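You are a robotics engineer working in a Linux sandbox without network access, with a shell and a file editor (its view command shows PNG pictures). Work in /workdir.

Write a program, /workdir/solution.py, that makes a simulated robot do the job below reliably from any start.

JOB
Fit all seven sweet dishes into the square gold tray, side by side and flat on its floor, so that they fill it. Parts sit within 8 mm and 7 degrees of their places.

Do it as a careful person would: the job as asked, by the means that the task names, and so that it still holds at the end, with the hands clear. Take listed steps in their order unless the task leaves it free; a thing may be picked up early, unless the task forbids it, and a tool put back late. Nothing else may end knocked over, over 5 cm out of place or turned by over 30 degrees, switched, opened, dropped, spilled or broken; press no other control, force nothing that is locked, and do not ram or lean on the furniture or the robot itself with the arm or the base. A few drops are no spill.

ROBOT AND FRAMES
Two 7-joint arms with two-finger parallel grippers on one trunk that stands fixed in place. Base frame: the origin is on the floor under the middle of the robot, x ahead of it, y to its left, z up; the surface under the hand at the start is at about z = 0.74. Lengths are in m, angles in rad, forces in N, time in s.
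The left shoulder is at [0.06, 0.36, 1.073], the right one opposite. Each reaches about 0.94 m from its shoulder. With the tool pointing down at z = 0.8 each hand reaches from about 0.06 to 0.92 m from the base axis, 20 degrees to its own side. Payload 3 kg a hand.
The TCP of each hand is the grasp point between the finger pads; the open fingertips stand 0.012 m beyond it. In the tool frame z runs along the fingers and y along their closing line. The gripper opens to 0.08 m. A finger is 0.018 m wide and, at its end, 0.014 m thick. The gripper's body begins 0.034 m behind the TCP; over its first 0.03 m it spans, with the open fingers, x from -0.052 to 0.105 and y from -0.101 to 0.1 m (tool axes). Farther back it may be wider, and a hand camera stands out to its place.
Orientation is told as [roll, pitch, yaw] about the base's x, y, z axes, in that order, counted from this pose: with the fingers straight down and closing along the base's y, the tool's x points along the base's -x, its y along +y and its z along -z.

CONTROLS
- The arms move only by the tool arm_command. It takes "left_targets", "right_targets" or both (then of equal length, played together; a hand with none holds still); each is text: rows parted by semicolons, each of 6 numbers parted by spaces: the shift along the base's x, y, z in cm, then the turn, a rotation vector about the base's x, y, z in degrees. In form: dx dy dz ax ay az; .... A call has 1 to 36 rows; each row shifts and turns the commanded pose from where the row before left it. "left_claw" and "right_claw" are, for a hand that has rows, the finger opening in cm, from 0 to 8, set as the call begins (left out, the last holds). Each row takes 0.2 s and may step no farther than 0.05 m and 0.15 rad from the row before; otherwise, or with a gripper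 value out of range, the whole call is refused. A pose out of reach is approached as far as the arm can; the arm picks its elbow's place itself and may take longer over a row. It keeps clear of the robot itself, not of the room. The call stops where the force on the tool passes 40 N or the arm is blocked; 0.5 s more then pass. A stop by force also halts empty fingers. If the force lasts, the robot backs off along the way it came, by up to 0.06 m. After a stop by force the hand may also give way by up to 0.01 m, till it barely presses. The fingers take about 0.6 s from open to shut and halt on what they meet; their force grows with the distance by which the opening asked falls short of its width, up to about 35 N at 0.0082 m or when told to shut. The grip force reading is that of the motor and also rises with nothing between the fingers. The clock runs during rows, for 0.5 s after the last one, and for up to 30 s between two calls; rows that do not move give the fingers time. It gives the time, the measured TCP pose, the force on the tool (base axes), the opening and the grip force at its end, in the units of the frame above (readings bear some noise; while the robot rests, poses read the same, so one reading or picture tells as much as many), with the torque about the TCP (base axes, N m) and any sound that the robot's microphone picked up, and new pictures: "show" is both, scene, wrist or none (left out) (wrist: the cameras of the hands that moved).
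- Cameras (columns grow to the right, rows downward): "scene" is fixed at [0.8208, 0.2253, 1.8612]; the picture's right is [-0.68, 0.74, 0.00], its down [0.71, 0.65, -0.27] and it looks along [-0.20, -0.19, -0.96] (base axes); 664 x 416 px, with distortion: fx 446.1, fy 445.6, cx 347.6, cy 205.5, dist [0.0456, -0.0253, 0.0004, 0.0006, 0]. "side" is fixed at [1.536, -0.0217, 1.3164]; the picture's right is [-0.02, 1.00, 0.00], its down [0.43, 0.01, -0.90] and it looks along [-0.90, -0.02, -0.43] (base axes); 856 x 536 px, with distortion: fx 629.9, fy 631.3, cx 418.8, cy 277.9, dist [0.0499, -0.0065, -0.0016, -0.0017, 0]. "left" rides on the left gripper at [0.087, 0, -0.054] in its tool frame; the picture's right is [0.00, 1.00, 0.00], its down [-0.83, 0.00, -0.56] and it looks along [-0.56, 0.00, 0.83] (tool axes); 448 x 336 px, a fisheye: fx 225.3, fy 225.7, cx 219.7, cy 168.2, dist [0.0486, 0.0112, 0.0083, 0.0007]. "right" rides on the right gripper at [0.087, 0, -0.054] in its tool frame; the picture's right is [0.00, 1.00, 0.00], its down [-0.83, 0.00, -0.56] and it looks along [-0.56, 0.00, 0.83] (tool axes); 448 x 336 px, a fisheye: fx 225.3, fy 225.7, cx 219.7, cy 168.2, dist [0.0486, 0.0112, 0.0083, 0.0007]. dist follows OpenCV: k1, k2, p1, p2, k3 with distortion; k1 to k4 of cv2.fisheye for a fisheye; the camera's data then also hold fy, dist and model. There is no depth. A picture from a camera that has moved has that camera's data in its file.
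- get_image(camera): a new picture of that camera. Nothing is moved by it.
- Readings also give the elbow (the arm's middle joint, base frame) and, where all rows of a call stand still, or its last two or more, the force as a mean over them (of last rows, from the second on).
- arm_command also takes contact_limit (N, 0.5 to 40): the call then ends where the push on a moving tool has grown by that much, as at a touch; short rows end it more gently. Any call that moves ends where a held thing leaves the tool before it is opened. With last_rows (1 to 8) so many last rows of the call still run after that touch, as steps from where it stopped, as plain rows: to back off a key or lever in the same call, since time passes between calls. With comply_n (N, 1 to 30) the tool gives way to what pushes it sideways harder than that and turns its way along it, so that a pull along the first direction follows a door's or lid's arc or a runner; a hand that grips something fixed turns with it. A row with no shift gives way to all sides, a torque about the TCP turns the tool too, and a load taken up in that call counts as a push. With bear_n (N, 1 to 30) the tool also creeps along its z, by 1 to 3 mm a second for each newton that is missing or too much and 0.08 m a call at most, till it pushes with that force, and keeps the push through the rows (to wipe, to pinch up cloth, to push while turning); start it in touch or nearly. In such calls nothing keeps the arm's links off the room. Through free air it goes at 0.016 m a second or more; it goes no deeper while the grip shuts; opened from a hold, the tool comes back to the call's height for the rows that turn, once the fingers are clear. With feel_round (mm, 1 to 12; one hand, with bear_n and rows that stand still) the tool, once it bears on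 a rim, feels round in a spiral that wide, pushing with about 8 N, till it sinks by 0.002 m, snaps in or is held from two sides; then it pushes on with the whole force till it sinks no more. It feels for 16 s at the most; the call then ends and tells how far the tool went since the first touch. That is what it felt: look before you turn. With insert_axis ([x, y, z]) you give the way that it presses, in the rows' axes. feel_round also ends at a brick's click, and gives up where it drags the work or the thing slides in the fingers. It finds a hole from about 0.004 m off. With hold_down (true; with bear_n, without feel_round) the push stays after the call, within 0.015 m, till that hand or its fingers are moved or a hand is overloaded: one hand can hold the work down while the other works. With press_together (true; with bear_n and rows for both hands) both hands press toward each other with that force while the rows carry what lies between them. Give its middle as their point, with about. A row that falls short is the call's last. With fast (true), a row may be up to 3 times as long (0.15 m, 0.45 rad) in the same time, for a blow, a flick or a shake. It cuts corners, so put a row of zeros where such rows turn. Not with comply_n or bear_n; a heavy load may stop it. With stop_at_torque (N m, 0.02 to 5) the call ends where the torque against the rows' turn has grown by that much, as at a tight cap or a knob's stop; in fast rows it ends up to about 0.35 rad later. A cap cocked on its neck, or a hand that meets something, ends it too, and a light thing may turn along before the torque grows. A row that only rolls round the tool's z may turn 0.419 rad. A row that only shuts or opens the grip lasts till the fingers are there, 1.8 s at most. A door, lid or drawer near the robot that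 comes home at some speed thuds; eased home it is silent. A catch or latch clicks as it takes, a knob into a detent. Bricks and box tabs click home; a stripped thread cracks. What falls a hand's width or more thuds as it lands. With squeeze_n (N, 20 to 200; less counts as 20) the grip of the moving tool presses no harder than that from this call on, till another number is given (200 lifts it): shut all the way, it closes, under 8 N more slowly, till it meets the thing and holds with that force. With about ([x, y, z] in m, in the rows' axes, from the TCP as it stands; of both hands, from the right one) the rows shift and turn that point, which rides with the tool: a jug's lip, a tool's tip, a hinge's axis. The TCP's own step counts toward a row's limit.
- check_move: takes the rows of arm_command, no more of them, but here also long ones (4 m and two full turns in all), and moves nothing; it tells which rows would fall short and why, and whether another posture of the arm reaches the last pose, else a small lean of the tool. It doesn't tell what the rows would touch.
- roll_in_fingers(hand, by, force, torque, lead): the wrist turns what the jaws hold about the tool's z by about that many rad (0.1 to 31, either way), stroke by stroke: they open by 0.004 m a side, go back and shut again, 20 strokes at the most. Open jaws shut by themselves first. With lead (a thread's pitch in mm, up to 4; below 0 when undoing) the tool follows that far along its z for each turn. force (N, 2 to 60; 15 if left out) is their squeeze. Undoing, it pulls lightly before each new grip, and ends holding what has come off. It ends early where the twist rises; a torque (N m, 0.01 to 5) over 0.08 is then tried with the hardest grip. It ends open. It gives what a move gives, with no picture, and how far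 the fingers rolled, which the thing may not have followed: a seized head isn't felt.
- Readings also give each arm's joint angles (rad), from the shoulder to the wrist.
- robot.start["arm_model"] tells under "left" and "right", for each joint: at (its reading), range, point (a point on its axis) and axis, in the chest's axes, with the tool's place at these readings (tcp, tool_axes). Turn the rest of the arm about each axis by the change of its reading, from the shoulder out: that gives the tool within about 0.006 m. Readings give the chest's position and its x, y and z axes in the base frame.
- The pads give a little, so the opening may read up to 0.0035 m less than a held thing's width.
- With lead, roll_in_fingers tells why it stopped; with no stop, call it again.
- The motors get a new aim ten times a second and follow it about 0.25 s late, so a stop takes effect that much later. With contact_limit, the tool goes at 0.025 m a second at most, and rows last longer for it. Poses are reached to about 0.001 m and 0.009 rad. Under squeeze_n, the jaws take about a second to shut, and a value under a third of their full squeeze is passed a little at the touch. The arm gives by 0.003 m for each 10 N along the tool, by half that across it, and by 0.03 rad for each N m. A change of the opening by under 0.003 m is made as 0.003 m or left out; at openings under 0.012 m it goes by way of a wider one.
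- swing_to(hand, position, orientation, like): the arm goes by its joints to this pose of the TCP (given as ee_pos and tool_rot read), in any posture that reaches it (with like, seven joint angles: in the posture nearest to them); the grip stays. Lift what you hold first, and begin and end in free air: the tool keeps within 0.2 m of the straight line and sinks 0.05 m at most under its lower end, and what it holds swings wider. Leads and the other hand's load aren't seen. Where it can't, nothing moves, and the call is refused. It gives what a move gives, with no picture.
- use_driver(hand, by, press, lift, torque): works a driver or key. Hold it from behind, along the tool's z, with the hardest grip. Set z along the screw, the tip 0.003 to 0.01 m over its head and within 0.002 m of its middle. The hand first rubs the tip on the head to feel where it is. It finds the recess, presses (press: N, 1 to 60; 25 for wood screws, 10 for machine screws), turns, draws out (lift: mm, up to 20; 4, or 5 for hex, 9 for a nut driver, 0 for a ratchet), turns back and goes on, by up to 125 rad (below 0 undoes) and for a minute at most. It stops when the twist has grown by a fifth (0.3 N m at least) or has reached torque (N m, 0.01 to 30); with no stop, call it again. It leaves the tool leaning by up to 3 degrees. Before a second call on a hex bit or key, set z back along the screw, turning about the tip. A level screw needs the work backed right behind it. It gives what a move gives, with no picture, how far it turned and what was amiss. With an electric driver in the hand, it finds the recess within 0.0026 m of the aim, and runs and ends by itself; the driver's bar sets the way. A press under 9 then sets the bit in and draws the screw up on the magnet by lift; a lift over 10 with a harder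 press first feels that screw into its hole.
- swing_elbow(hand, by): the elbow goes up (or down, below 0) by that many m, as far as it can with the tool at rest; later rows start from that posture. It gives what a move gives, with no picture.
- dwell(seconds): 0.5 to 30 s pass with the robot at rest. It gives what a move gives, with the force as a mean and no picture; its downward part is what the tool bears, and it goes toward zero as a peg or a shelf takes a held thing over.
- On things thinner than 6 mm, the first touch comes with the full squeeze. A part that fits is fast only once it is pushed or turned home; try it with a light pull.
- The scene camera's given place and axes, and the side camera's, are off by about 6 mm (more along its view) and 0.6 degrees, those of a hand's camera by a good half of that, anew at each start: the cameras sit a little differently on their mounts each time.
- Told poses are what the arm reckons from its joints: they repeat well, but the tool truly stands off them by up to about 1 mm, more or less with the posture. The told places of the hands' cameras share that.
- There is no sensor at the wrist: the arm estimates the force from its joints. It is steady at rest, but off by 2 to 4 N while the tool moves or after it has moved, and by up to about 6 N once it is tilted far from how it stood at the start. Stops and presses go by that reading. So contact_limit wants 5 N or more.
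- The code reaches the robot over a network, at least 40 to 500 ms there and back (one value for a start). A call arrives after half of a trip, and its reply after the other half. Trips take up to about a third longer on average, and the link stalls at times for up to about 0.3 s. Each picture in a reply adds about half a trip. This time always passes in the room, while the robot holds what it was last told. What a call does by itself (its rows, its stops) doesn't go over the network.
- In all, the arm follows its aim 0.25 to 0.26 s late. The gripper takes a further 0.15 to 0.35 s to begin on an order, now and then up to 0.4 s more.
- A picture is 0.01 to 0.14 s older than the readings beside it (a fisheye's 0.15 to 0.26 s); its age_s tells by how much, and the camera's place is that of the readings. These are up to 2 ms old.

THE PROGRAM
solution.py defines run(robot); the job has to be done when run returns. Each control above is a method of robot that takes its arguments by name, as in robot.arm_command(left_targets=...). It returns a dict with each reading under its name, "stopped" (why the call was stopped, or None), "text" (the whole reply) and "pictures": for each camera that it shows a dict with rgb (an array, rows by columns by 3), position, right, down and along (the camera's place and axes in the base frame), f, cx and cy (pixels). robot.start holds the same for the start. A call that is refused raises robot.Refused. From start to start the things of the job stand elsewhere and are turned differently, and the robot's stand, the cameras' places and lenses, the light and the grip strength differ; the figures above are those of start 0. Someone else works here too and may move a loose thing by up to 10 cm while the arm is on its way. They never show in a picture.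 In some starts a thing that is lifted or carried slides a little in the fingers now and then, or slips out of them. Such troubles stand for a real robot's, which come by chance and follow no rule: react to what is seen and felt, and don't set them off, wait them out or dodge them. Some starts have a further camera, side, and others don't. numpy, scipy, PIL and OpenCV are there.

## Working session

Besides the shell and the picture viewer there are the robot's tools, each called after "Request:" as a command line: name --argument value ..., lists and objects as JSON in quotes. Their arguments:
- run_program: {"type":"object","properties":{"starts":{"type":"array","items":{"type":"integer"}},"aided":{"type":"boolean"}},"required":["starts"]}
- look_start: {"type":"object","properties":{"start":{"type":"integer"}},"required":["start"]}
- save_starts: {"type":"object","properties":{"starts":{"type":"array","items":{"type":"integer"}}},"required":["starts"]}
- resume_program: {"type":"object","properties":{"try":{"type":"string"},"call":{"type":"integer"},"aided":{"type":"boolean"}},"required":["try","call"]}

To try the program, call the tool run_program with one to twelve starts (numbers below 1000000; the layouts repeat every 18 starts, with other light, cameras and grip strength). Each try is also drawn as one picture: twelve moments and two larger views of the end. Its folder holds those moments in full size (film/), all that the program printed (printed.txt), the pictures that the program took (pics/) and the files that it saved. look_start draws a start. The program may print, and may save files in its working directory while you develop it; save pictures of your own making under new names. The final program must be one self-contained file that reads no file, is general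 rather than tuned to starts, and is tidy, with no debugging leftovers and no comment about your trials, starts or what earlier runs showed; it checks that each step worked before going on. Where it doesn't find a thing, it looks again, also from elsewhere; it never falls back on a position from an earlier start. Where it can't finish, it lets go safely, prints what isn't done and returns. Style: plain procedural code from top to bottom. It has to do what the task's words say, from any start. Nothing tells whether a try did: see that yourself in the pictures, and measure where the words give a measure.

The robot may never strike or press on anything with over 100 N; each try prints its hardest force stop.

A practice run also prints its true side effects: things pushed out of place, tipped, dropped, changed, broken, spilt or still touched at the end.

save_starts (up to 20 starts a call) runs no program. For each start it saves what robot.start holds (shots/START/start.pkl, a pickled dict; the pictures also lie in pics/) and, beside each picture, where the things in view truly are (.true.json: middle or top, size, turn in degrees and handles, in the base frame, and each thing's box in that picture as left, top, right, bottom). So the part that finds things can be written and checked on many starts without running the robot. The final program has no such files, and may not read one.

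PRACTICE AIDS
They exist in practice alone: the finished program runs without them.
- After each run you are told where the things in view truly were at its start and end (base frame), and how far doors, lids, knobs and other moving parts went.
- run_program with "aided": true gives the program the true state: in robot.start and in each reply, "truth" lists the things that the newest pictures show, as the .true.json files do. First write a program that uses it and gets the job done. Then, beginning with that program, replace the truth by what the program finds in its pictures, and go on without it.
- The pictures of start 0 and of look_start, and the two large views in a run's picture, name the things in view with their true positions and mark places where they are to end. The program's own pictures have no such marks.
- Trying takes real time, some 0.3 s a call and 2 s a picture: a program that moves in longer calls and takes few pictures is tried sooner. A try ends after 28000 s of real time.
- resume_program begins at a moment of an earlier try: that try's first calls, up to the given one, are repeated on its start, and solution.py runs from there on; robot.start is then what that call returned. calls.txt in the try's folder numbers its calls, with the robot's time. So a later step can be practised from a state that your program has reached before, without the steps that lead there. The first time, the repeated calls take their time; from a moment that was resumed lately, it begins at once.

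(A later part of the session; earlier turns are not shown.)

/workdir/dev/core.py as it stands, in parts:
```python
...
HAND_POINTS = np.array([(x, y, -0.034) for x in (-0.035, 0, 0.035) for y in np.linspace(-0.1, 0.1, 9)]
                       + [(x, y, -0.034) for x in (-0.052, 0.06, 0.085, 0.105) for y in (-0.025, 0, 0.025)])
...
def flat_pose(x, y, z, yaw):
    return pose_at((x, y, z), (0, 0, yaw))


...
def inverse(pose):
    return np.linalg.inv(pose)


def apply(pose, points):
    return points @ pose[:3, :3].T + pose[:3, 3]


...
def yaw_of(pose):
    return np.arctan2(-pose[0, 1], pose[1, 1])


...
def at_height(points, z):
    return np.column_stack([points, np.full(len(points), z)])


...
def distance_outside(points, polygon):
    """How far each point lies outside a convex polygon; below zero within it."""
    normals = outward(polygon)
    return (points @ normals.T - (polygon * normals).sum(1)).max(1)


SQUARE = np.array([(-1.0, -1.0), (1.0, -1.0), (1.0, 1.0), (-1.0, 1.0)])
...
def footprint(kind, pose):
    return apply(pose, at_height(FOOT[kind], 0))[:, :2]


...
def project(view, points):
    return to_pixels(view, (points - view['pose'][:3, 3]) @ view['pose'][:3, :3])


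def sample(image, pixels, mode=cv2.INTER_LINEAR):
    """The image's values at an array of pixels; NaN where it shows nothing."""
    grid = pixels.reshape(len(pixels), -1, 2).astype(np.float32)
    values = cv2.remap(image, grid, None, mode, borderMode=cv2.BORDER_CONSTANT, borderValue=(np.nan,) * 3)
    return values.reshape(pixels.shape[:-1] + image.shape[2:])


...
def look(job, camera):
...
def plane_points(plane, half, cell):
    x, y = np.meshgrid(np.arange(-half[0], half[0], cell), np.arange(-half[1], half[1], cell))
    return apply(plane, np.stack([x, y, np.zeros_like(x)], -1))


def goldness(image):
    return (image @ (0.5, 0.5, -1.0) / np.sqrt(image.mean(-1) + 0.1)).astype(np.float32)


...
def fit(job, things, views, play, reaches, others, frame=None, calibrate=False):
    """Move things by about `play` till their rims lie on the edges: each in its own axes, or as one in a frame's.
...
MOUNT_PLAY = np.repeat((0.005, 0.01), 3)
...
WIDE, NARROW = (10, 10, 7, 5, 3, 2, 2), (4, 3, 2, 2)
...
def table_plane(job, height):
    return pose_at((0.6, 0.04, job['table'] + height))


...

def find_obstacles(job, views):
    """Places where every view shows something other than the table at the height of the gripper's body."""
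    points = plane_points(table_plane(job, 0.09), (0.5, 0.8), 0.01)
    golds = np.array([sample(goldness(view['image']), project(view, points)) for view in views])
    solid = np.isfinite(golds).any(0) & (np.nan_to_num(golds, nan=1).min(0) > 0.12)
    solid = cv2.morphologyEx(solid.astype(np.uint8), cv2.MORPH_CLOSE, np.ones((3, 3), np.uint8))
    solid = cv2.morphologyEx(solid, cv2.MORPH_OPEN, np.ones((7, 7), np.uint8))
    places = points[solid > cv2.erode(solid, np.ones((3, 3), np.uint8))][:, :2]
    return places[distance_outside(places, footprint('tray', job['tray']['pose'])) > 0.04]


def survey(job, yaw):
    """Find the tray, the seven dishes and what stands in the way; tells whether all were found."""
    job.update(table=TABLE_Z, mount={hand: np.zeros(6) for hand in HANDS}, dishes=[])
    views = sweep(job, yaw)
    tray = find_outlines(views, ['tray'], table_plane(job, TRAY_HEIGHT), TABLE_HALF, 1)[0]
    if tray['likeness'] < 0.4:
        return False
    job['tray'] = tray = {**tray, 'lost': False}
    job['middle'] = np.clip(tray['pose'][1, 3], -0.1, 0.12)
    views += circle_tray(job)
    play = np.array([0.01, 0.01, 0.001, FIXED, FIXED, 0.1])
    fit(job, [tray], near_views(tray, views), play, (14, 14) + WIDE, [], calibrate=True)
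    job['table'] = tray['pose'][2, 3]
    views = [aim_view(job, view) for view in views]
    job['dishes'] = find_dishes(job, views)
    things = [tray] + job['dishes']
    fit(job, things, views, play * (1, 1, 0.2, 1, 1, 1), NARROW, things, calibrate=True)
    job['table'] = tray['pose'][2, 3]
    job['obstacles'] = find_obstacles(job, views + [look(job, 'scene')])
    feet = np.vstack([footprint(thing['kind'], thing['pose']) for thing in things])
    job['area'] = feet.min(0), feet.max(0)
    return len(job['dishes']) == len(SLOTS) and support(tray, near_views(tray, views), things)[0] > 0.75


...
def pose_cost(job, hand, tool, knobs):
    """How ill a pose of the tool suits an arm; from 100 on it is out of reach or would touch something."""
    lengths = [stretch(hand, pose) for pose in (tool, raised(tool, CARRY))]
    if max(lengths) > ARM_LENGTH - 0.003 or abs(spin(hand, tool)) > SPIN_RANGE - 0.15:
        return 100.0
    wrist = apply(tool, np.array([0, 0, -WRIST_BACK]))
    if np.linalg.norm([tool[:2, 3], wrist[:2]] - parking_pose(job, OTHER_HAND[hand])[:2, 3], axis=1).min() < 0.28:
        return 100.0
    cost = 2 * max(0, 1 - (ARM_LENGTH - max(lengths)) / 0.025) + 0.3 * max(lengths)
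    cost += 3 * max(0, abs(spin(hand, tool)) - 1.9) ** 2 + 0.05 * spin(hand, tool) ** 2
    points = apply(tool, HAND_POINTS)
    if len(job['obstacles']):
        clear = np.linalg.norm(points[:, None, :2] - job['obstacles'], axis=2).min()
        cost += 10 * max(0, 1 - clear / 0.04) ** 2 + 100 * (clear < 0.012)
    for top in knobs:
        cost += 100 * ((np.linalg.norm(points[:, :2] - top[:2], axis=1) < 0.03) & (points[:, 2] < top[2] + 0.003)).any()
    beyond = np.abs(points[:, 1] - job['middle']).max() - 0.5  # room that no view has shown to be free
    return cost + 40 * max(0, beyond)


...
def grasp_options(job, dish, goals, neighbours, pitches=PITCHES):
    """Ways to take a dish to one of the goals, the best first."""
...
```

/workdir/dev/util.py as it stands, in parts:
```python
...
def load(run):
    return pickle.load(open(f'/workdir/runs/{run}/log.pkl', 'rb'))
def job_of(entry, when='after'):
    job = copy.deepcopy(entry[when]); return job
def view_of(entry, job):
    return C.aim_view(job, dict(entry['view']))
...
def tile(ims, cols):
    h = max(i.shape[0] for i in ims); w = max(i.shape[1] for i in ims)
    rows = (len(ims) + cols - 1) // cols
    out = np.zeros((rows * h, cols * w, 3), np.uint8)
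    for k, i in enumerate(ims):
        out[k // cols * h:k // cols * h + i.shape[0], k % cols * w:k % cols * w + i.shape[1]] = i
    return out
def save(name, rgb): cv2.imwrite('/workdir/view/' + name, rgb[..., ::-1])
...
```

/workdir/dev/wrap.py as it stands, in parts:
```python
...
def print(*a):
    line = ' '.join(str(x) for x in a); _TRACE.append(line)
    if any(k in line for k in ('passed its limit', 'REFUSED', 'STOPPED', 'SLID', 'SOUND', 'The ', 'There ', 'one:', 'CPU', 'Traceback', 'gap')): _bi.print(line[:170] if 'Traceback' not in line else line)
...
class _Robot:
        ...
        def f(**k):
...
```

```bash
cd /workdir; cat dev/t_obst3.py; cat dev/wrap.py; cat dev/util.py; ls runs | tail -30
```

```text
from util import *
from core import *
import glob, warnings; warnings.simplefilter('ignore')
from multiprocessing import Pool
cv2.setNumThreads(1)
def new_obstacles(job, views):
    def filled(height):
        points = plane_points(table_plane(job, height), (0.5, 0.8), 0.01)
        golds = np.array([sample(goldness(view['image']), project(view, points)) for view in views])
        solid = np.isfinite(golds).any(0) & (np.nan_to_num(golds, nan=1).min(0) > 0.12)
        return points[..., :2], cv2.morphologyEx(solid.astype(np.uint8), cv2.MORPH_CLOSE, np.ones((3, 3), np.uint8))
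    (points, high), (_, low) = filled(0.09), filled(0.0)
    solid = cv2.morphologyEx(high, cv2.MORPH_OPEN, np.ones((7, 7), np.uint8)) & low
    places = points[solid > cv2.erode(solid, np.ones((3, 3), np.uint8))]
    return places[distance_outside(places, footprint('tray', job['tray']['pose'])) > 0.04]
def one(p):
    run=p.split('/')[-2]; L=load(run)
    ks=[i for i,e in enumerate(L) if e['who']=='survey']
    c=[t for e in L for t in e['truth'] or [] if 'carton' in t['name']]
    if not ks or not c: return None
    k=ks[-1]; job=job_of(L[k+1],'before'); c=c[0]
    for x in [job['tray']]+job['dishes']: x.setdefault('lost',False); x['failed']=[]
    job.setdefault('middle',0.0)
    views=[view_of(e,job) for e in L[k-14:k+1]]
    box=apply(flat_pose(*c['centre'],np.radians(c['yaw'])),at_height(SQUARE*c['size'][:2]/2,0))[:,:2]
    out=[]; im=np.full((230,330,3),255,np.uint8); f=lambda p:(int(165-(p[1]-c['centre'][1])*800),int(90-(p[0]-c['centre'][0])*800))
    cv2.polylines(im,[np.array([f(b) for b in box])],True,(0,160,0))
    for fn,col in ((find_obstacles,(255,0,0)),(new_obstacles,(0,0,255))):
        job['obstacles']=o=fn(job,views); worst=(0,1,'')
        for q in o: cv2.circle(im,f(q),2 if fn is find_obstacles else 1,col,-1)
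        for d in job['dishes']:
            if distance_outside(d['pose'][None,:2,3],box)[0]>0.16: continue
            opts=grasp_options(job,d,[job['tray']['pose']@d['slot']],[])
            if not opts: worst=(99,1,d['kind']); continue
            pts=apply(d['pose']@opts[0]['grasp'],HAND_POINTS); cl=distance_outside(pts[pts[:,2]<0.845,:2],box).min()
            worst=(max(worst[0],opts[0]['cost']),min(worst[1],cl),d['kind'])
        out.append('cost %4.1f clear %4.0f'%(worst[0],1000*worst[1]))
    cv2.putText(im,run,(2,225),0,0.45,(0,0,0))
    return run,out,im
if __name__=='__main__':
    with Pool(2) as p: R=[r for r in p.map(one,[p for p in sorted(glob.glob('/workdir/runs/*/log.pkl')) if p.split('/')[-2][:3] in('013','014','016','017','018','022','023','024')]) if r]
    for r in R:
        if any(float(o.split()[1])>3 or float(o.split()[3])<20 for o in r[1]): print(r[0],*r[1],sep=' | ')
    print(len(R)); save('a.png',tile([r[2] for r in R[-25:]],5))


# ================= development wrapper (never part of the final program)
import pickle as _pk, time as _tm, traceback as _tb, copy as _cp
_LOG = []
_TRACE = []
import builtins as _bi
def print(*a):
    line = ' '.join(str(x) for x in a); _TRACE.append(line)
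    if any(k in line for k in ('passed its limit', 'REFUSED', 'STOPPED', 'SLID', 'SOUND', 'The ', 'There ', 'one:', 'CPU', 'Traceback', 'gap')): _bi.print(line[:170] if 'Traceback' not in line else line)
_run, _look, _move, _confirm, _best_fit, _measure_grip = run, look, move, confirm, best_fit, measure_grip
def _fmt(p): return '(%.4f %.4f %.4f yaw %.1f tilt %.1f)' % (*p[:3, 3], np.degrees(yaw_of(p)), np.degrees(tilt_of(p)))
def _state(job):
    return _cp.deepcopy({k: job.get(k) for k in ('tray', 'dishes', 'mount', 'table', 'obstacles', 'area', 'held', 'middle')})
_JOB = {}
def look(job, camera):
    _JOB['job'] = job
    if _LOG: _LOG[-1]['after'] = _state(job)
    v = _look(job, camera)
    import sys as _s
    who = _s._getframe(1).f_code.co_name
    _LOG.append({'view': {k: x for k, x in v.items() if k != 'image'}, 'before': _state(job), 't': job['reading']['t'], 'truth': _JOB.get('truth'), 'who': who})
    if who not in ('sweep', 'circle_tray'): print('  look', len(_LOG) - 1, who, camera, 't', job['reading']['t'])
    return v
def move(job, hand, goal, step=0.04, **o):
    if 'hook' in globals(): hook(job, hand, goal, step, o)
    ok = _move(job, hand, goal, step, **o)
    r = job['reading']
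    if not ok or o:
        t = tool_pose(job, hand)
        print('  move', hand, 't', r['t'], 'ok' if ok else 'FAILED', 'err', np.round((t - goal)[:3, 3] * 1000, 1), '%.2f deg' % np.degrees(apart(t, goal)[1]), 'at', r[hand + '_ee_pos'], 'F', r[hand + '_wrist_force'], 'w', r[hand + '_width'], '' if ok else [l for l in r['text'].split('\n') if 'stopped' in l or 'reach' in l])
    snd = [l for l in r['text'].split('\n') if 'sound' in l or 'heard' in l]
    if snd: print('  SOUND', snd)
    return ok
def best_fit(*a, **k):
    b = _best_fit(*a, **k); _JOB['s'] = (b['support'], b['points'], len(a[2])); return b
def confirm(job, thing, views, play, reaches):
    last = thing['pose']; ok = _confirm(job, thing, views, play, reaches)
    d = (thing['pose'] - last)[:3, 3] * 1000
    if ok is not True or play is not RESTING or np.abs(d).max() > 1.0 or _JOB['s'][0] < 0.75:
        if _JOB['s'][1] >= 20 or play is not RESTING or thing['kind'] == 'tray':
            print('    confirm', thing['kind'], ok, '%.2f n %d' % _JOB['s'][:2], 'd', np.round(d, 1), '%.1f' % np.degrees(yaw_of(inverse(last) @ thing['pose'])))
    return ok
def measure_grip(job, dish, view):
    last = dish['grip']; _measure_grip(job, dish, view)
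    e = dish['grip'] @ inverse(last)
    big = np.abs(e[:3, 3]).max() > 0.0015 or np.abs(turn_of(e)).max() > 0.025
    print('    grip', dish['kind'], '%.2f n %d starts %d' % _JOB['s'], 'd', np.round(e[:3, 3] * 1000, 1), np.round(np.degrees(turn_of(e)), 1), 'SLID' if big else '')
def _traced(name, show):
    f = globals().get(name)
    if f is None: return
    def g(*a, **k):
        t = _tm.process_time(); r = f(*a, **k)
        out = show(a, r)
        if out is not None: print(name, '%.1fs' % (_tm.process_time() - t), out)
        return r
    globals()[name] = g
_traced('survey', lambda a, r: '%s table %.4f mounts %s obstacles %d\n' % (r, a[0]['table'], {h: np.round(np.r_[m[:3] * 1000, np.degrees(m[3:])], 2).tolist() for h, m in a[0]['mount'].items()}, len(a[0].get('obstacles', []))) + '\n'.join('   %s %s like %.2f sup %.2f' % (d['kind'], _fmt(d['pose']), d.get('likeness', 0), d.get('support', 0)) for d in [a[0].get('tray')] + a[0]['dishes'] if d))
_traced('choose_slots', lambda a, r: '')
_traced('choose_grasp', lambda a, r: '%s options %d %s' % (a[1]['kind'], len(a[2]), r and '%s q %.1f cost %.1f pitch %.0f lean %.0f spin %.0f' % (r['hand'], r['quarter'], r['cost'], np.degrees(np.arctan2(r['hold'][2, 0], -r['hold'][2, 2])), np.degrees(tilt_of(a[1]['pose'] @ r['grasp'] @ DOWN)), np.degrees(spin(r['hand'], a[1]['pose'] @ r['grasp'])))))
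_traced('best_place', lambda a, r: '%s gap %.1f mm' % (a[1]['kind'], r[1] * 1000) if r[1] < 0.002 else None)
_traced('search', lambda a, r: '%s %s %s sup %.2f' % (a[1]['kind'], r, _fmt(a[1]['pose']), _JOB['s'][0]))
_traced('stands', lambda a, r: None if a[0]['held'] is not a[1] else '%s %s' % (r, np.round(np.percentile(apply(a[1]['pose'], at_height(FOOT[a[1]['kind']], 0))[:, 2] - ground_at(a[0], a[1]['pose'][:3, 3]), [0, 100]) * 1000, 1)))
_traced('put_down', lambda a, r: a[1]['kind'])
_traced('inspect', lambda a, r: r)
_traced('bring', lambda a, r: '=== %s seated %s lost %s %s' % (a[1]['kind'], a[1]['seated'], a[1]['lost'], _fmt(a[1]['pose'])))
_watch = watch_tray
def watch_tray(job, views):
    last = job['tray']['pose']; r = _watch(job, views); d = (job['tray']['pose'] - last)[:2, 3] * 1000
    if np.abs(d).max() > 0.8: print('    tray shift', np.round(d, 1))
    return r
class _Robot:
    def __init__(s, r): s.r = r; s.start = r.start; s.Refused = r.Refused
    def __getattr__(s, n):
        def f(**k):
            try: out = getattr(s.r, n)(**k)
            except s.Refused as e:
                print('  REFUSED', n, str(e)[:300]); raise
            if n == 'swing_to' and out['stopped']: print('  SWING STOPPED', out['stopped'], out[k['hand'] + '_ee_pos'], out[k['hand'] + '_elbow'])
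            if n != 'check_move' and 'right_elbow' in out: _JOB['elbow'] = min(_JOB.get('elbow', (0, 0)), (out['right_elbow'][1], out['t']))
            if n == 'get_image': _JOB['truth'] = out.get('truth')
            if n == 'check_move' and 'short' in out['text']: print('  check:', out['text'][:260])
            return out
        return f
def run(robot):
    try:
        _run(_Robot(robot))
    except Exception:
        print(_tb.format_exc())
    if _LOG: _LOG[-1]['after'] = _state(_JOB['job'])
    _pk.dump(_LOG, open('log.pkl', 'wb'))
    print('CPU %.0f s' % _tm.process_time(), 'elbow', _JOB.get('elbow'))
    open('trace.txt', 'w').write('\n'.join(_TRACE))
import sys, pickle, copy
sys.path.insert(0, '/workdir/dev')
import numpy as np, cv2
import core as C
def load(run):
    return pickle.load(open(f'/workdir/runs/{run}/log.pkl', 'rb'))
def job_of(entry, when='after'):
    job = copy.deepcopy(entry[when]); return job
def view_of(entry, job):
    return C.aim_view(job, dict(entry['view']))
def crop(view, pts, pad=25, scale=4, img=None):
    px = C.project(view, pts)
    lo = np.clip(px.min(0) - pad, 0, None).astype(int); hi = np.minimum(px.max(0) + pad, view['rgb'].shape[1::-1]).astype(int)
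    im = (view['rgb'] if img is None else img)[lo[1]:hi[1], lo[0]:hi[0]]
    im = cv2.resize(im, None, fx=scale, fy=scale, interpolation=cv2.INTER_CUBIC)
    return np.ascontiguousarray(im), lambda p: ((np.asarray(p) - lo + 0.5) * scale - 0.5)
def tile(ims, cols):
    h = max(i.shape[0] for i in ims); w = max(i.shape[1] for i in ims)
    rows = (len(ims) + cols - 1) // cols
    out = np.zeros((rows * h, cols * w, 3), np.uint8)
    for k, i in enumerate(ims):
        out[k // cols * h:k // cols * h + i.shape[0], k % cols * w:k % cols * w + i.shape[1]] = i
    return out
def save(name, rgb): cv2.imwrite('/workdir/view/' + name, rgb[..., ::-1])
def overlay(thing, view, others, scale=3, reach=3, gain=1.4):
    pts = C.apply(thing['pose'], np.vstack([C.at_height(C.FOOT[thing['kind']], z) for z in (0, 0.025)]))
    im, f = crop(view, pts, 10, scale)
    im = np.clip(im * gain, 0, 255).astype(np.uint8)
    e = C.measure_edges(thing, view, others, reach)
    if e is not None:
        for p, a, o, s in zip(e['pixel'], e['across'], e['offset'], e['strength']):
            q = f(p + a * o); p = f(p)
            col = (255, 0, 0) if s < 0.015 else ((0, 255, 0) if abs(o) < 1.3 else (255, 0, 255))
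            cv2.line(im, tuple(np.round(p).astype(int)), tuple(np.round(q).astype(int)), col, 1)
            cv2.circle(im, tuple(np.round(q).astype(int)), 1, col, -1)
    return im
021_start218
021_start219
021_start220
021_start221
021_start222
021_start223
021_start224
022_start205
022_start214
022_start224
023_start205
023_start212
023_start216
023_start224
023_start40
023_start41
023_start42
023_start43
023_start44
023_start45
023_start46
023_start47
024_start205
024_start214
024_start48
024_start49
024_start50
024_start51
024_start52
024_start70
```

```bash
cd /workdir; cat runs/024_start48/trace.txt | head -20; grep -n "choose_grasp\|bring\|one:" runs/024_start48/trace.txt | tail -30; ls runs/024_start48 runs/024_start48/pics | head -40
cat > dev/t_o4.py <<'EOF'
from util import *
from core import *
import warnings; warnings.simplefilter('ignore')
L=load('024_start48')
k=[i for i,e in enumerate(L) if e['who']=='survey'][-1]; job=job_of(L[k+1],'before')
c=[t for e in L for t in e['truth'] or [] if 'carton' in t['name']][0]; print(c)
views=[view_of(e,job) for e in L[k-14:k+1]]
ims=[cv2.resize(v['rgb'],(448,336)) for v in views[:8]+views[-1:]]
save('a.png',tile(ims,3))
for d in job['dishes']: print(d['kind'],d['pose'][:3,3].round(3),np.degrees(yaw_of(d['pose'])).round())
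EOF
cd dev; OMP_NUM_THREADS=1 python t_o4.py
```

```text
  look 14 survey scene t 80.3
survey 15.6s True table 0.7399 mounts {'left': [-0.64, 2.48, -6.73, 0.21, 0.41, 0.08], 'right': [-2.1, 2.02, 7.43, -0.5, -0.19, -0.06]} obstacles 244
   tray (0.6399 0.0465 0.7399 yaw 6.4 tilt 0.0) like 0.93 sup 0.00
   square (0.5378 0.5205 0.7397 yaw 49.0 tilt 0.0) like 1.00 sup 1.00
   large (0.6569 0.2389 0.7398 yaw 1.9 tilt 0.0) like 0.91 sup 0.93
   slanted (0.8743 -0.1689 0.7397 yaw 48.8 tilt 0.0) like 0.89 sup 0.94
   large (0.6407 -0.1907 0.7396 yaw -1.8 tilt 0.0) like 0.87 sup 0.94
   medium (0.6020 -0.3659 0.7398 yaw 73.4 tilt 0.0) like 0.91 sup 0.87
   small (0.5441 0.3536 0.7396 yaw -3.2 tilt 0.0) like 0.78 sup 0.92
   small (0.8070 0.3744 0.7397 yaw 101.4 tilt 0.0) like 0.67 sup 0.95
choose_slots 4.5s 
choose_grasp 0.0s large options 21 left q 0.0 cost 0.5 pitch 0 lean 0 spin 58
  look 15 pick left t 101.8
    confirm large True 1.00 n 230 d [ 0.2 -0.2  0. ] -0.1
  move left t 105.8 ok err [-0.2  0.1  0.1] 0.27 deg at [0.6569, 0.2388, 0.7859] F [-2.6, -0.3, 1.2] w 0.0323 
  move left t 109.0 FAILED err [-0.3  0.9 -1.1] 0.09 deg at [0.6568, 0.2396, 0.8648] F [-0.8, 0.0, -1.1] w 0.0 ['stopped in row 4 (left hand): the held thing left the tool; the commanded pose is now the measured one']
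The large dish slipped out of the fingers.
put_down 0.1s large
bring 0.3s === large seated False lost True (0.6571 0.2395 0.8187 yaw 1.9 tilt 0.2)
  look 16 views_of left t 115.8
92:bring 1.0s === slanted seated True lost False (0.5535 0.0655 0.7479 yaw -83.5 tilt 0.0)
93:choose_grasp 0.0s square options 72 left q 0.0 cost 3.1 pitch 0 lean 0 spin 75
109:bring 1.0s === square seated True lost False (0.6432 -0.0087 0.7479 yaw -39.5 tilt 0.0)
110:choose_grasp 0.0s small options 18 left q 0.0 cost 0.3 pitch 0 lean 0 spin 43
125:bring 0.5s === small seated True lost False (0.6013 0.0449 0.7479 yaw -83.8 tilt 0.0)
126:choose_grasp 0.0s small options 0 None
127:choose_grasp 0.0s small options 0 None
128:bring 0.2s === small seated False lost False (0.8070 0.3744 0.7397 yaw 101.4 tilt 0.0)
129:choose_grasp 0.0s small options 0 None
130:choose_grasp 0.0s small options 0 None
131:bring 0.2s === small seated False lost False (0.8070 0.3744 0.7397 yaw 101.4 tilt 0.0)
132:choose_grasp 0.0s small options 0 None
133:choose_grasp 0.0s small options 0 None
134:bring 0.2s === small seated False lost False (0.8070 0.3744 0.7397 yaw 101.4 tilt 0.0)
135:choose_grasp 0.0s small options 0 None
136:choose_grasp 0.0s small options 0 None
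137:bring 0.2s === small seated False lost False (0.8070 0.3744 0.7397 yaw 101.4 tilt 0.0)
138:choose_grasp 0.0s small options 0 None
139:choose_grasp 0.0s small options 0 None
140:bring 0.2s === small seated False lost False (0.8070 0.3744 0.7397 yaw 101.4 tilt 0.0)
141:choose_grasp 0.0s small options 0 None
142:choose_grasp 0.0s small options 0 None
143:bring 0.2s === small seated False lost False (0.8070 0.3744 0.7397 yaw 101.4 tilt 0.0)
144:choose_grasp 0.0s small options 0 None
145:choose_grasp 0.0s small options 0 None
146:bring 0.2s === small seated False lost False (0.8070 0.3744 0.7397 yaw 101.4 tilt 0.0)
147:choose_grasp 0.0s small options 0 None
148:choose_grasp 0.0s small options 0 None
149:bring 0.2s === small seated False lost False (0.8070 0.3744 0.7397 yaw 101.4 tilt 0.0)
150:Not done: the small dish could not be reached. Dishes not in their places: small.
runs/024_start48:
calls.txt
film
film.png
log.pkl
pics
printed.txt
solution.py
trace.txt

runs/024_start48/pics:
000_left.json
000_left.png
000_right.json
000_right.png
000_scene.json
000_scene.png
000_side.json
000_side.png
007_left.json
007_left.png
011_left.json
011_left.png
015_left.json
015_left.png
018_left.json
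018_left.png
023_right.json
023_right.png
027_right.json
027_right.png
031_right.json
031_right.png
034_right.json
034_right.png
039_right.json
039_right.png
043_right.json
043_right.png
048_right.json
{'name': 'sweet set carton', 'centre': [0.95, 0.47, 0.79], 'size': [0.27, 0.16, 0.1], 'yaw': -87.0, 'tilt': 0, 'foot_top_z': [0.74, 0.84]}
large [0.657 0.239 0.74 ] 2.0
large [ 0.641 -0.191  0.74 ] -2.0
medium [ 0.602 -0.366  0.74 ] 73.0
slanted [ 0.874 -0.169  0.74 ] 49.0
square [0.538 0.52  0.74 ] 49.0
small [0.544 0.354 0.74 ] -3.0
small [0.807 0.374 0.74 ] 101.0
```

View /workdir/view/a.png

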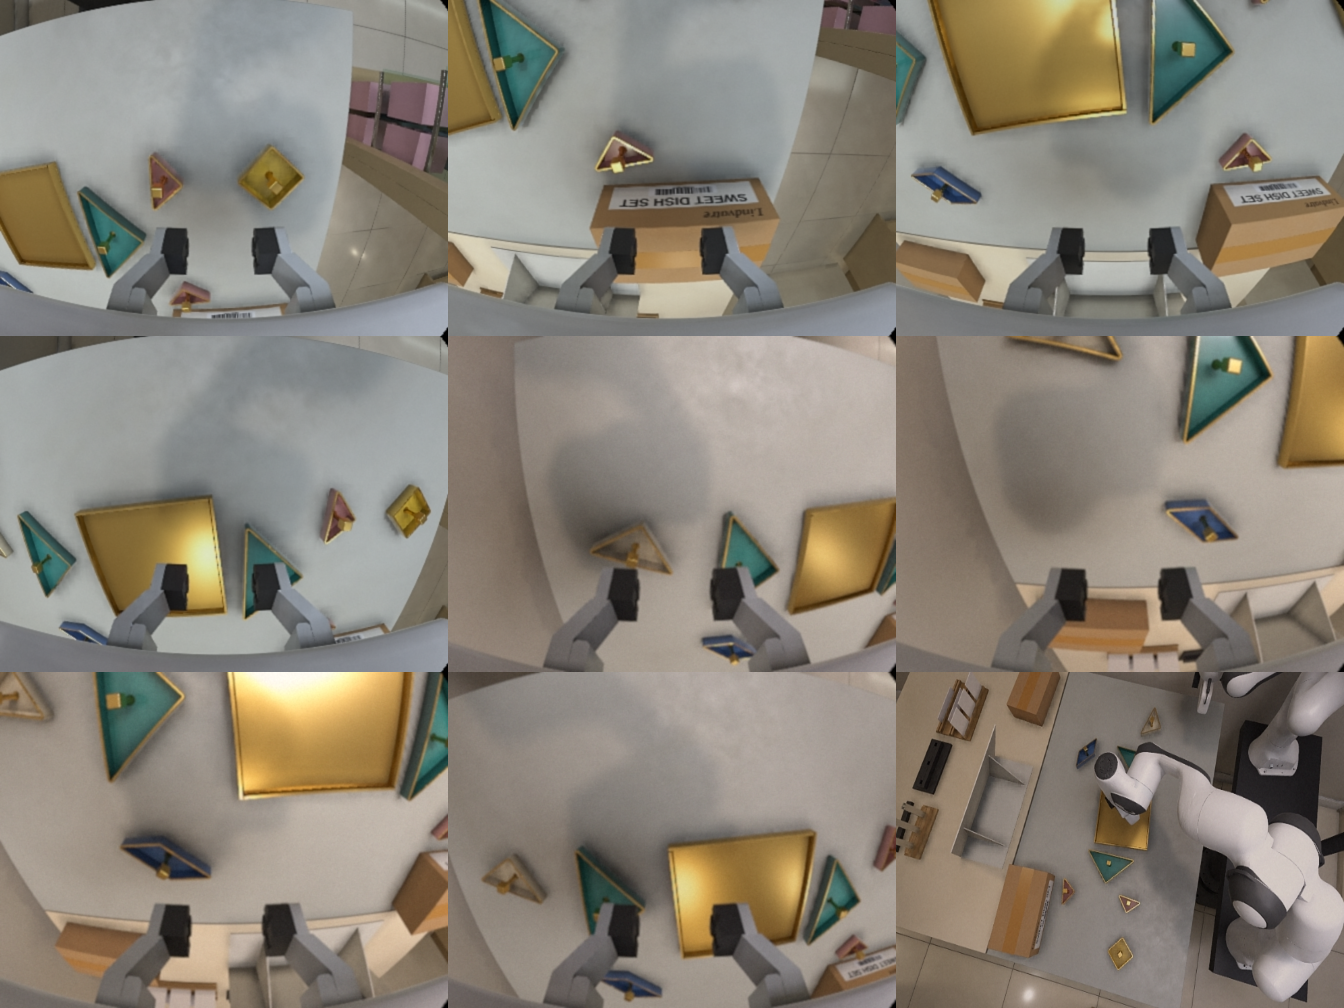

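```bash
cd /workdir/dev; cat > t_o5.py <<'EOF'
from util import *
from core import *
import glob, warnings; warnings.simplefilter('ignore')
from multiprocessing import Pool
cv2.setNumThreads(1)
def aim_scene(job, view, things):
    group = [dict(thing) for thing in things]
    fit(job, group, [view], MOUNT_PLAY, WIDE, group, view['pose'])
    view['pose'] = things[0]['pose'] @ inverse(group[0]['pose']) @ view['pose']
def one(p):
    run=p.split('/')[-2]; L=load(run)
    ks=[i for i,e in enumerate(L) if e['who']=='survey']
    c=[t for e in L for t in e['truth'] or [] if 'carton' in t['name']]
    if not ks or not c: return None
    k=ks[-1]; job=job_of(L[k+1],'before'); c=c[0]
    for x in [job['tray']]+job['dishes']: x.setdefault('lost',False); x['failed']=[]
    job.setdefault('middle',0.0)
    views=[view_of(e,job) for e in L[k-14:k+1]]
    box=apply(flat_pose(*c['centre'],np.radians(c['yaw'])),at_height(SQUARE*c['size'][:2]/2,0))[:,:2]
    out=[]; im=np.full((230,330,3),255,np.uint8); f=lambda p:(int(165-(p[1]-c['centre'][1])*800),int(90-(p[0]-c['centre'][0])*800))
    cv2.polylines(im,[np.array([f(b) for b in box])],True,(0,160,0))
    for d in job['dishes']: cv2.polylines(im,[np.array([f(b) for b in footprint(d['kind'],d['pose'])])],True,(0,0,0))
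    for step,col in ((0,(255,0,0)),(1,(0,0,255))):
        if step: aim_scene(job,views[-1],[job['tray']]+job['dishes'])
        job['obstacles']=o=find_obstacles(job,views); worst=(0,1,'')
        for q in o: cv2.circle(im,f(q),2-step,col,-1)
        for d in job['dishes']:
            if distance_outside(d['pose'][None,:2,3],box)[0]>0.16: continue
            opts=grasp_options(job,d,[job['tray']['pose']@d['slot']],[])
            if not opts: worst=(99,1,d['kind']); continue
            pts=apply(d['pose']@opts[0]['grasp'],HAND_POINTS); cl=distance_outside(pts[pts[:,2]<0.845,:2],box).min()
            worst=(max(worst[0],opts[0]['cost']),min(worst[1],cl),d['kind'])
        out.append('cost %4.1f clear %4.0f'%(worst[0],1000*worst[1]))
    cv2.putText(im,run,(2,225),0,0.45,(0,0,0))
    return run,out,im,c['centre'],c['yaw']
if __name__=='__main__':
    with Pool(2) as p: R=[r for r in p.map(one,[p for p in sorted(glob.glob('/workdir/runs/*/log.pkl')) if p.split('/')[-2][:3] in('013','014','016','017','018','022','023','024')]) if r]
    T=[r for r in R if any(float(o.split()[1])>3 or float(o.split()[3])<25 for o in r[1])]
    for r in T: print(r[0],*r[1],r[3],r[4],sep=' | ')
    print(len(R), sorted({(tuple(r[3]),r[4]) for r in R})); save('a.png',tile([r[2] for r in T[-16:]],4))
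EOF
time OMP_NUM_THREADS=1 python t_o5.py
```

```text
013_start1 | cost  2.1 clear   22 | cost  1.9 clear   22 | [0.9, 0.42, 0.79] | -87.0
013_start10 | cost  8.2 clear   42 | cost 10.9 clear   49 | [0.9, 0.37, 0.79] | -87.0
013_start11 | cost 10.5 clear   32 | cost 10.5 clear   32 | [0.95, 0.42, 0.79] | -87.0
013_start14 | cost  3.4 clear   19 | cost  3.4 clear   19 | [0.95, 0.42, 0.79] | -87.0
013_start16 | cost  8.8 clear    9 | cost 11.0 clear   11 | [0.9, 0.47, 0.79] | -87.0
013_start4 | cost  5.5 clear   36 | cost  4.1 clear   36 | [0.9, 0.37, 0.79] | -87.0
013_start5 | cost 99.0 clear 1000 | cost 99.0 clear 1000 | [0.9, 0.52, 0.79] | -87.0
013_start8 | cost  3.6 clear   47 | cost  3.6 clear   47 | [0.9, 0.42, 0.79] | -87.0
013_start9 | cost  5.8 clear   24 | cost  3.0 clear   20 | [0.9, 0.47, 0.79] | -87.0
014_start19 | cost  2.2 clear   23 | cost  0.9 clear   23 | [0.9, 0.42, 0.79] | -87.0
014_start20 | cost 15.9 clear   13 | cost 15.9 clear   13 | [0.9, 0.52, 0.79] | -87.0
014_start21 | cost  1.0 clear   19 | cost  2.9 clear   19 | [0.9, 0.47, 0.79] | -87.0
014_start22 | cost  4.6 clear   35 | cost  4.6 clear   35 | [0.9, 0.37, 0.79] | -87.0
014_start23 | cost 12.7 clear   20 | cost  5.5 clear   16 | [0.9, 0.52, 0.79] | -87.0
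016_start26 | cost  3.6 clear   46 | cost  3.6 clear   46 | [0.9, 0.42, 0.79] | -87.0
016_start27 | cost 99.0 clear 1000 | cost 99.0 clear 1000 | [0.9, 0.47, 0.79] | -87.0
016_start28 | cost  4.2 clear   50 | cost  4.1 clear   50 | [0.9, 0.37, 0.79] | -87.0
016_start29 | cost 10.5 clear   32 | cost 10.5 clear   32 | [0.95, 0.42, 0.79] | -87.0
016_start30 | cost  3.6 clear   14 | cost  3.6 clear   14 | [0.95, 0.47, 0.79] | -87.0
017_start32 | cost  7.0 clear   19 | cost  3.6 clear   14 | [0.95, 0.42, 0.79] | -87.0
017_start34 | cost 12.3 clear    7 | cost 12.3 clear    7 | [0.9, 0.47, 0.79] | -87.0
017_start35 | cost  3.2 clear   21 | cost  3.1 clear   21 | [0.95, 0.52, 0.79] | -87.0
017_start37 | cost  0.8 clear   23 | cost  1.0 clear   23 | [0.9, 0.42, 0.79] | -87.0
017_start38 | cost 14.6 clear   14 | cost 99.0 clear 1000 | [0.9, 0.52, 0.79] | -87.0
017_start39 | cost  0.4 clear   18 | cost  3.1 clear   18 | [0.9, 0.47, 0.79] | -87.0
018_start104 | cost  7.1 clear   19 | cost  3.7 clear   13 | [0.95, 0.42, 0.79] | -87.0
018_start106 | cost  5.2 clear    7 | cost 99.0 clear 1000 | [0.9, 0.47, 0.79] | -87.0
022_start214 | cost 99.0 clear 1000 | cost  8.4 clear   11 | [0.9, 0.47, 0.79] | -87.0
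022_start224 | cost  3.6 clear   47 | cost  3.6 clear   47 | [0.9, 0.42, 0.79] | -87.0
023_start212 | cost  1.3 clear   19 | cost  3.0 clear   19 | [0.95, 0.42, 0.79] | -87.0
023_start224 | cost  3.6 clear   47 | cost  3.6 clear   47 | [0.9, 0.42, 0.79] | -87.0
023_start40 | cost  7.8 clear   35 | cost  7.8 clear   35 | [0.9, 0.37, 0.79] | -87.0
023_start41 | cost  5.3 clear   16 | cost  5.3 clear   16 | [0.9, 0.52, 0.79] | -87.0
023_start42 | cost  3.2 clear   33 | cost  2.3 clear   33 | [0.9, 0.52, 0.79] | -87.0
023_start44 | cost  3.6 clear   47 | cost  3.6 clear   47 | [0.9, 0.42, 0.79] | -87.0
023_start45 | cost  1.2 clear   19 | cost  3.3 clear   19 | [0.9, 0.47, 0.79] | -87.0
023_start46 | cost  3.7 clear   39 | cost  3.7 clear   39 | [0.9, 0.37, 0.79] | -87.0
023_start47 | cost 10.4 clear   32 | cost 10.4 clear   32 | [0.95, 0.42, 0.79] | -87.0
024_start214 | cost 99.0 clear 1000 | cost  8.5 clear   10 | [0.9, 0.47, 0.79] | -87.0
024_start48 | cost 99.0 clear 1000 | cost  6.3 clear   22 | [0.95, 0.47, 0.79] | -87.0
024_start50 | cost  3.5 clear   19 | cost  1.4 clear   19 | [0.95, 0.42, 0.79] | -87.0
024_start52 | cost 99.0 clear 1000 | cost  8.6 clear   10 | [0.9, 0.47, 0.79] | -87.0
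024_start70 | cost  8.4 clear   11 | cost  8.4 clear   11 | [0.9, 0.47, 0.79] | -87.0
59 [((0.9, 0.37, 0.79), -87.0), ((0.9, 0.42, 0.79), -87.0), ((0.9, 0.47, 0.79), -87.0), ((0.9, 0.52, 0.79), -87.0), ((0.95, 0.37, 0.79), -87.0), ((0.95, 0.42, 0.79), -87.0), ((0.95, 0.47, 0.79), -87.0), ((0.95, 0.52, 0.79), -87.0), ((1.0, 0.42, 0.79), -87.0)]
real	0m26.403s
user	0m45.241s
sys	0m1.900s
```

View /workdir/view/a.png

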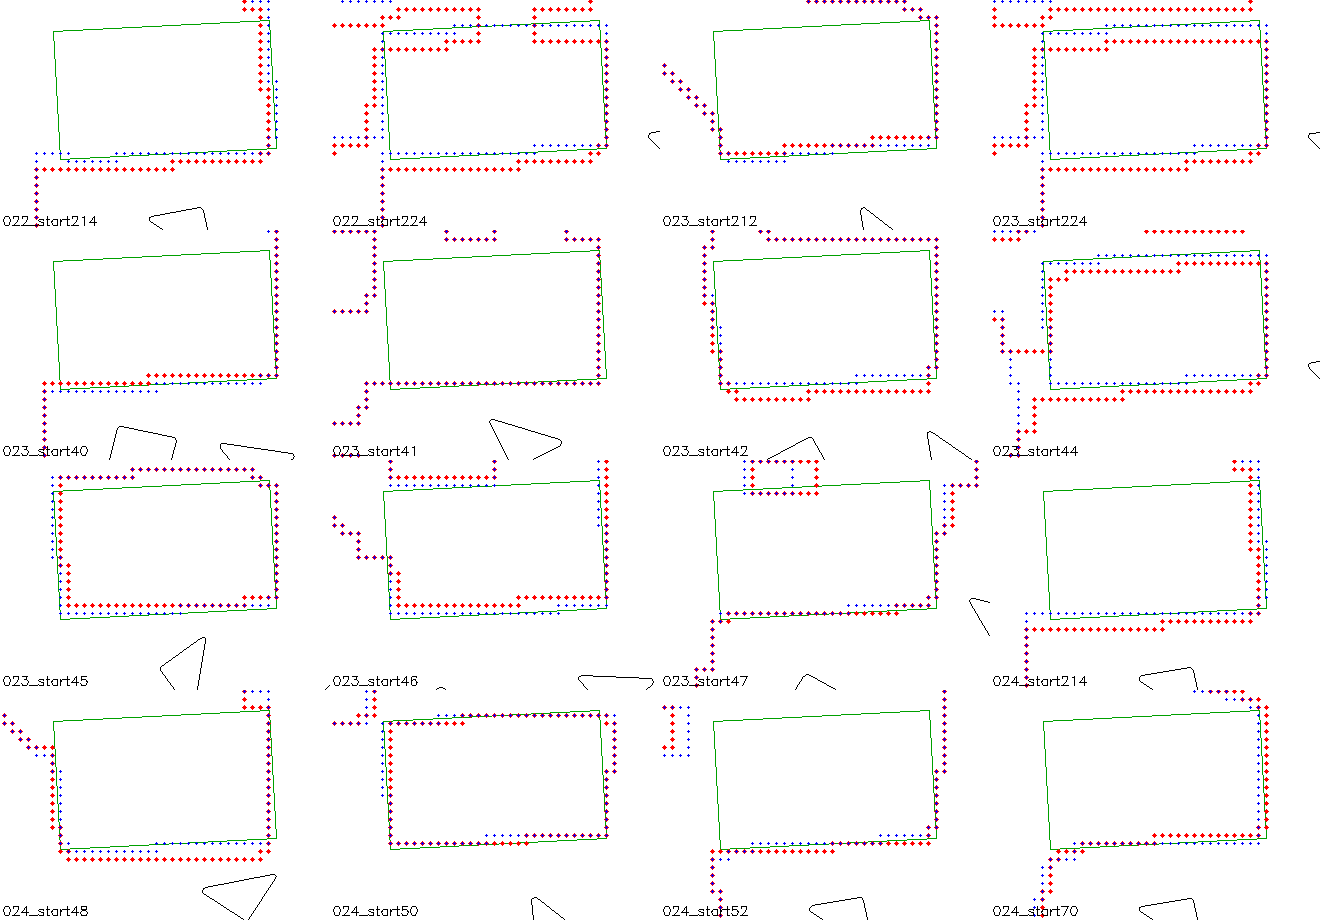

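```bash
cd /workdir/dev; cp core.py core_v7.py; python - <<'EOF'
s=open('core.py').read()
old=s[s.index("def find_obstacles"):s.index("def survey")]
new='''def overview(job, things):
    """A view from the scene camera, whose place is corrected by how these things show in it."""
    view, group = look(job, 'scene'), [dict(thing) for thing in things]
    fit(job, group, [view], MOUNT_PLAY, WIDE, group, view['pose'])
    view['pose'] = things[0]['pose'] @ inverse(group[0]['pose']) @ view['pose']
    return view


def find_obstacles(job, views):
    """Outlines of where every view shows something other than the table at the height of the gripper's body."""
    points = plane_points(table_plane(job, 0.09), (0.5, 0.8), 0.004)
    golds = np.array([sample(goldness(view['image']), project(view, points)) for view in views])
    solid = np.isfinite(golds).any(0) & (np.nan_to_num(golds, nan=1).min(0) > 0.12)
    solid = cv2.morphologyEx(solid.astype(np.uint8), cv2.MORPH_CLOSE, np.ones((7, 7), np.uint8))
    solid = cv2.morphologyEx(solid, cv2.MORPH_OPEN, np.ones((17, 17), np.uint8))
    places = points[solid > cv2.erode(solid, np.ones((3, 3), np.uint8))][:, :2]
    return places[distance_outside(places, footprint('tray', job['tray']['pose'])) > 0.04]


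'''
s=s.replace(old,new)
s=s.replace("views + [look(job, 'scene')]","views + [overview(job, things)]")
s=s.replace("100 * (clear < 0.012)","100 * (clear < 0.005)")
open('core.py','w').write(s)
s=open('t_o5.py').read()
s=s.replace("((0,(255,0,0)),(1,(0,0,255)))","((1,(0,0,255)),)").replace("in('survey')","in('survey','overview')").replace("e['who']=='survey'","e['who'] in('survey','overview')")
s=s.replace("out.append('cost %4.1f clear %4.0f'%(worst[0],1000*worst[1]))","""fr=apply(inverse(flat_pose(*c['centre'],np.radians(c['yaw']))),at_height(o,0)); m=(np.abs(fr[:,0])<0.11)&(np.abs(fr[:,1]+0.08)<0.05); e=-1000*(fr[m,1]+0.08)
        out.append('cost %4.1f clear %4.0f front %4.1f %4.1f %4.1f n %d'%(worst[0],1000*worst[1],e.min(),e.mean(),e.max(),len(o)))""")
s=s.replace("T=[r for r in R if any(float(o.split()[1])>3 or float(o.split()[3])<25 for o in r[1])]","T=[r for r in R if any(float(o.split()[1])>6 or float(o.split()[3])<18 or abs(float(o.split()[5]))>7 or abs(float(o.split()[7]))>5 for o in r[1])]")
open('t_o5.py','w').write(s)
EOF
time OMP_NUM_THREADS=1 python t_o5.py
```

```text
013_start1 | cost  2.4 clear   22 front  0.5  3.2  5.8 n 600 | [0.9, 0.42, 0.79] | -87.0
013_start10 | cost 12.3 clear   49 front -1.7  8.6 22.5 n 592 | [0.9, 0.37, 0.79] | -87.0
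013_start11 | cost 10.8 clear   21 front -3.6 -1.2  1.1 n 597 | [0.95, 0.42, 0.79] | -87.0
013_start13 | cost  0.4 clear   52 front  0.5  3.8  6.6 n 602 | [0.95, 0.37, 0.79] | -87.0
013_start15 | cost  0.5 clear   48 front 14.4 17.2 19.7 n 527 | [0.9, 0.42, 0.79] | -87.0
013_start16 | cost  8.9 clear   -7 front -4.0 -1.7  0.6 n 362 | [0.9, 0.47, 0.79] | -87.0
013_start5 | cost  7.6 clear    9 front -2.2  7.2 21.8 n 697 | [0.9, 0.52, 0.79] | -87.0
014_start19 | cost  1.6 clear   23 front -3.2  1.9 26.8 n 551 | [0.9, 0.42, 0.79] | -87.0
014_start20 | cost 16.6 clear   13 front  0.7  3.1  5.8 n 577 | [0.9, 0.52, 0.79] | -87.0
014_start21 | cost  3.0 clear   19 front -1.5  4.0 22.7 n 514 | [0.9, 0.47, 0.79] | -87.0
014_start23 | cost  7.9 clear   16 front  2.6  5.4 18.6 n 457 | [0.9, 0.52, 0.79] | -87.0
014_start25 | cost  0.0 clear 1000 front  0.5  2.8  5.6 n 405 | [0.95, 0.47, 0.79] | -87.0
016_start27 | cost 13.2 clear   11 front -2.1  9.4 40.0 n 525 | [0.9, 0.47, 0.79] | -87.0
016_start28 | cost  4.1 clear   50 front  7.4  9.7 12.2 n 659 | [0.9, 0.37, 0.79] | -87.0
016_start29 | cost 10.1 clear   -7 front -1.7  0.8  3.4 n 542 | [0.95, 0.42, 0.79] | -87.0
016_start31 | cost  0.4 clear   53 front  3.9  6.0  8.1 n 523 | [0.95, 0.37, 0.79] | -87.0
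017_start32 | cost  6.2 clear   14 front -0.6 12.9 25.4 n 569 | [0.95, 0.42, 0.79] | -87.0
017_start33 | cost  0.6 clear   86 front  2.4 13.2 31.2 n 678 | [0.9, 0.42, 0.79] | -87.0
017_start34 | cost 10.0 clear   -7 front -1.9  8.3 19.3 n 503 | [0.9, 0.47, 0.79] | -87.0
017_start38 | cost 18.9 clear   14 front -1.6  0.4  2.6 n 535 | [0.9, 0.52, 0.79] | -87.0
017_start39 | cost  4.3 clear   23 front  0.8  3.5  5.9 n 597 | [0.9, 0.47, 0.79] | -87.0
018_start104 | cost  5.0 clear   13 front -1.9 19.8 49.0 n 516 | [0.95, 0.42, 0.79] | -87.0
018_start106 | cost  7.6 clear   -3 front  6.5  8.8 11.1 n 549 | [0.9, 0.47, 0.79] | -87.0
022_start214 | cost  6.1 clear   -3 front  2.5  5.4  8.2 n 684 | [0.9, 0.47, 0.79] | -87.0
023_start212 | cost  2.8 clear   19 front -3.4  1.6 10.5 n 790 | [0.95, 0.42, 0.79] | -87.0
023_start216 | cost  2.1 clear   36 front  5.4  7.7  9.8 n 416 | [1.0, 0.42, 0.79] | -87.0
023_start40 | cost  7.8 clear   35 front  5.2  7.3  9.3 n 468 | [0.9, 0.37, 0.79] | -87.0
023_start41 | cost  7.9 clear   16 front  2.4  4.9  7.5 n 917 | [0.9, 0.52, 0.79] | -87.0
023_start43 | cost  0.0 clear 1000 front -2.2  8.1 49.5 n 416 | [0.95, 0.47, 0.79] | -87.0
023_start47 | cost 10.3 clear   -6 front -2.5 -0.3  1.9 n 696 | [0.95, 0.42, 0.79] | -87.0
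024_start214 | cost  6.1 clear   -3 front  2.5  5.7  8.6 n 853 | [0.9, 0.47, 0.79] | -87.0
024_start48 | cost  6.9 clear   22 front  4.5  7.2 10.0 n 602 | [0.95, 0.47, 0.79] | -87.0
024_start49 | cost  0.4 clear   52 front  4.3  6.3  8.3 n 778 | [0.95, 0.37, 0.79] | -87.0
024_start51 | cost  0.6 clear   86 front  2.4  4.7  7.0 n 702 | [0.9, 0.42, 0.79] | -87.0
024_start52 | cost  7.3 clear   -4 front -0.4  1.8  4.0 n 494 | [0.9, 0.47, 0.79] | -87.0
024_start70 | cost  7.6 clear   -3 front  0.0  3.5 14.7 n 483 | [0.9, 0.47, 0.79] | -87.0
59 [((0.9, 0.37, 0.79), -87.0), ((0.9, 0.42, 0.79), -87.0), ((0.9, 0.47, 0.79), -87.0), ((0.9, 0.52, 0.79), -87.0), ((0.95, 0.37, 0.79), -87.0), ((0.95, 0.42, 0.79), -87.0), ((0.95, 0.47, 0.79), -87.0), ((0.95, 0.52, 0.79), -87.0), ((1.0, 0.42, 0.79), -87.0)]
real	0m15.537s
user	0m27.702s
sys	0m0.908s
```

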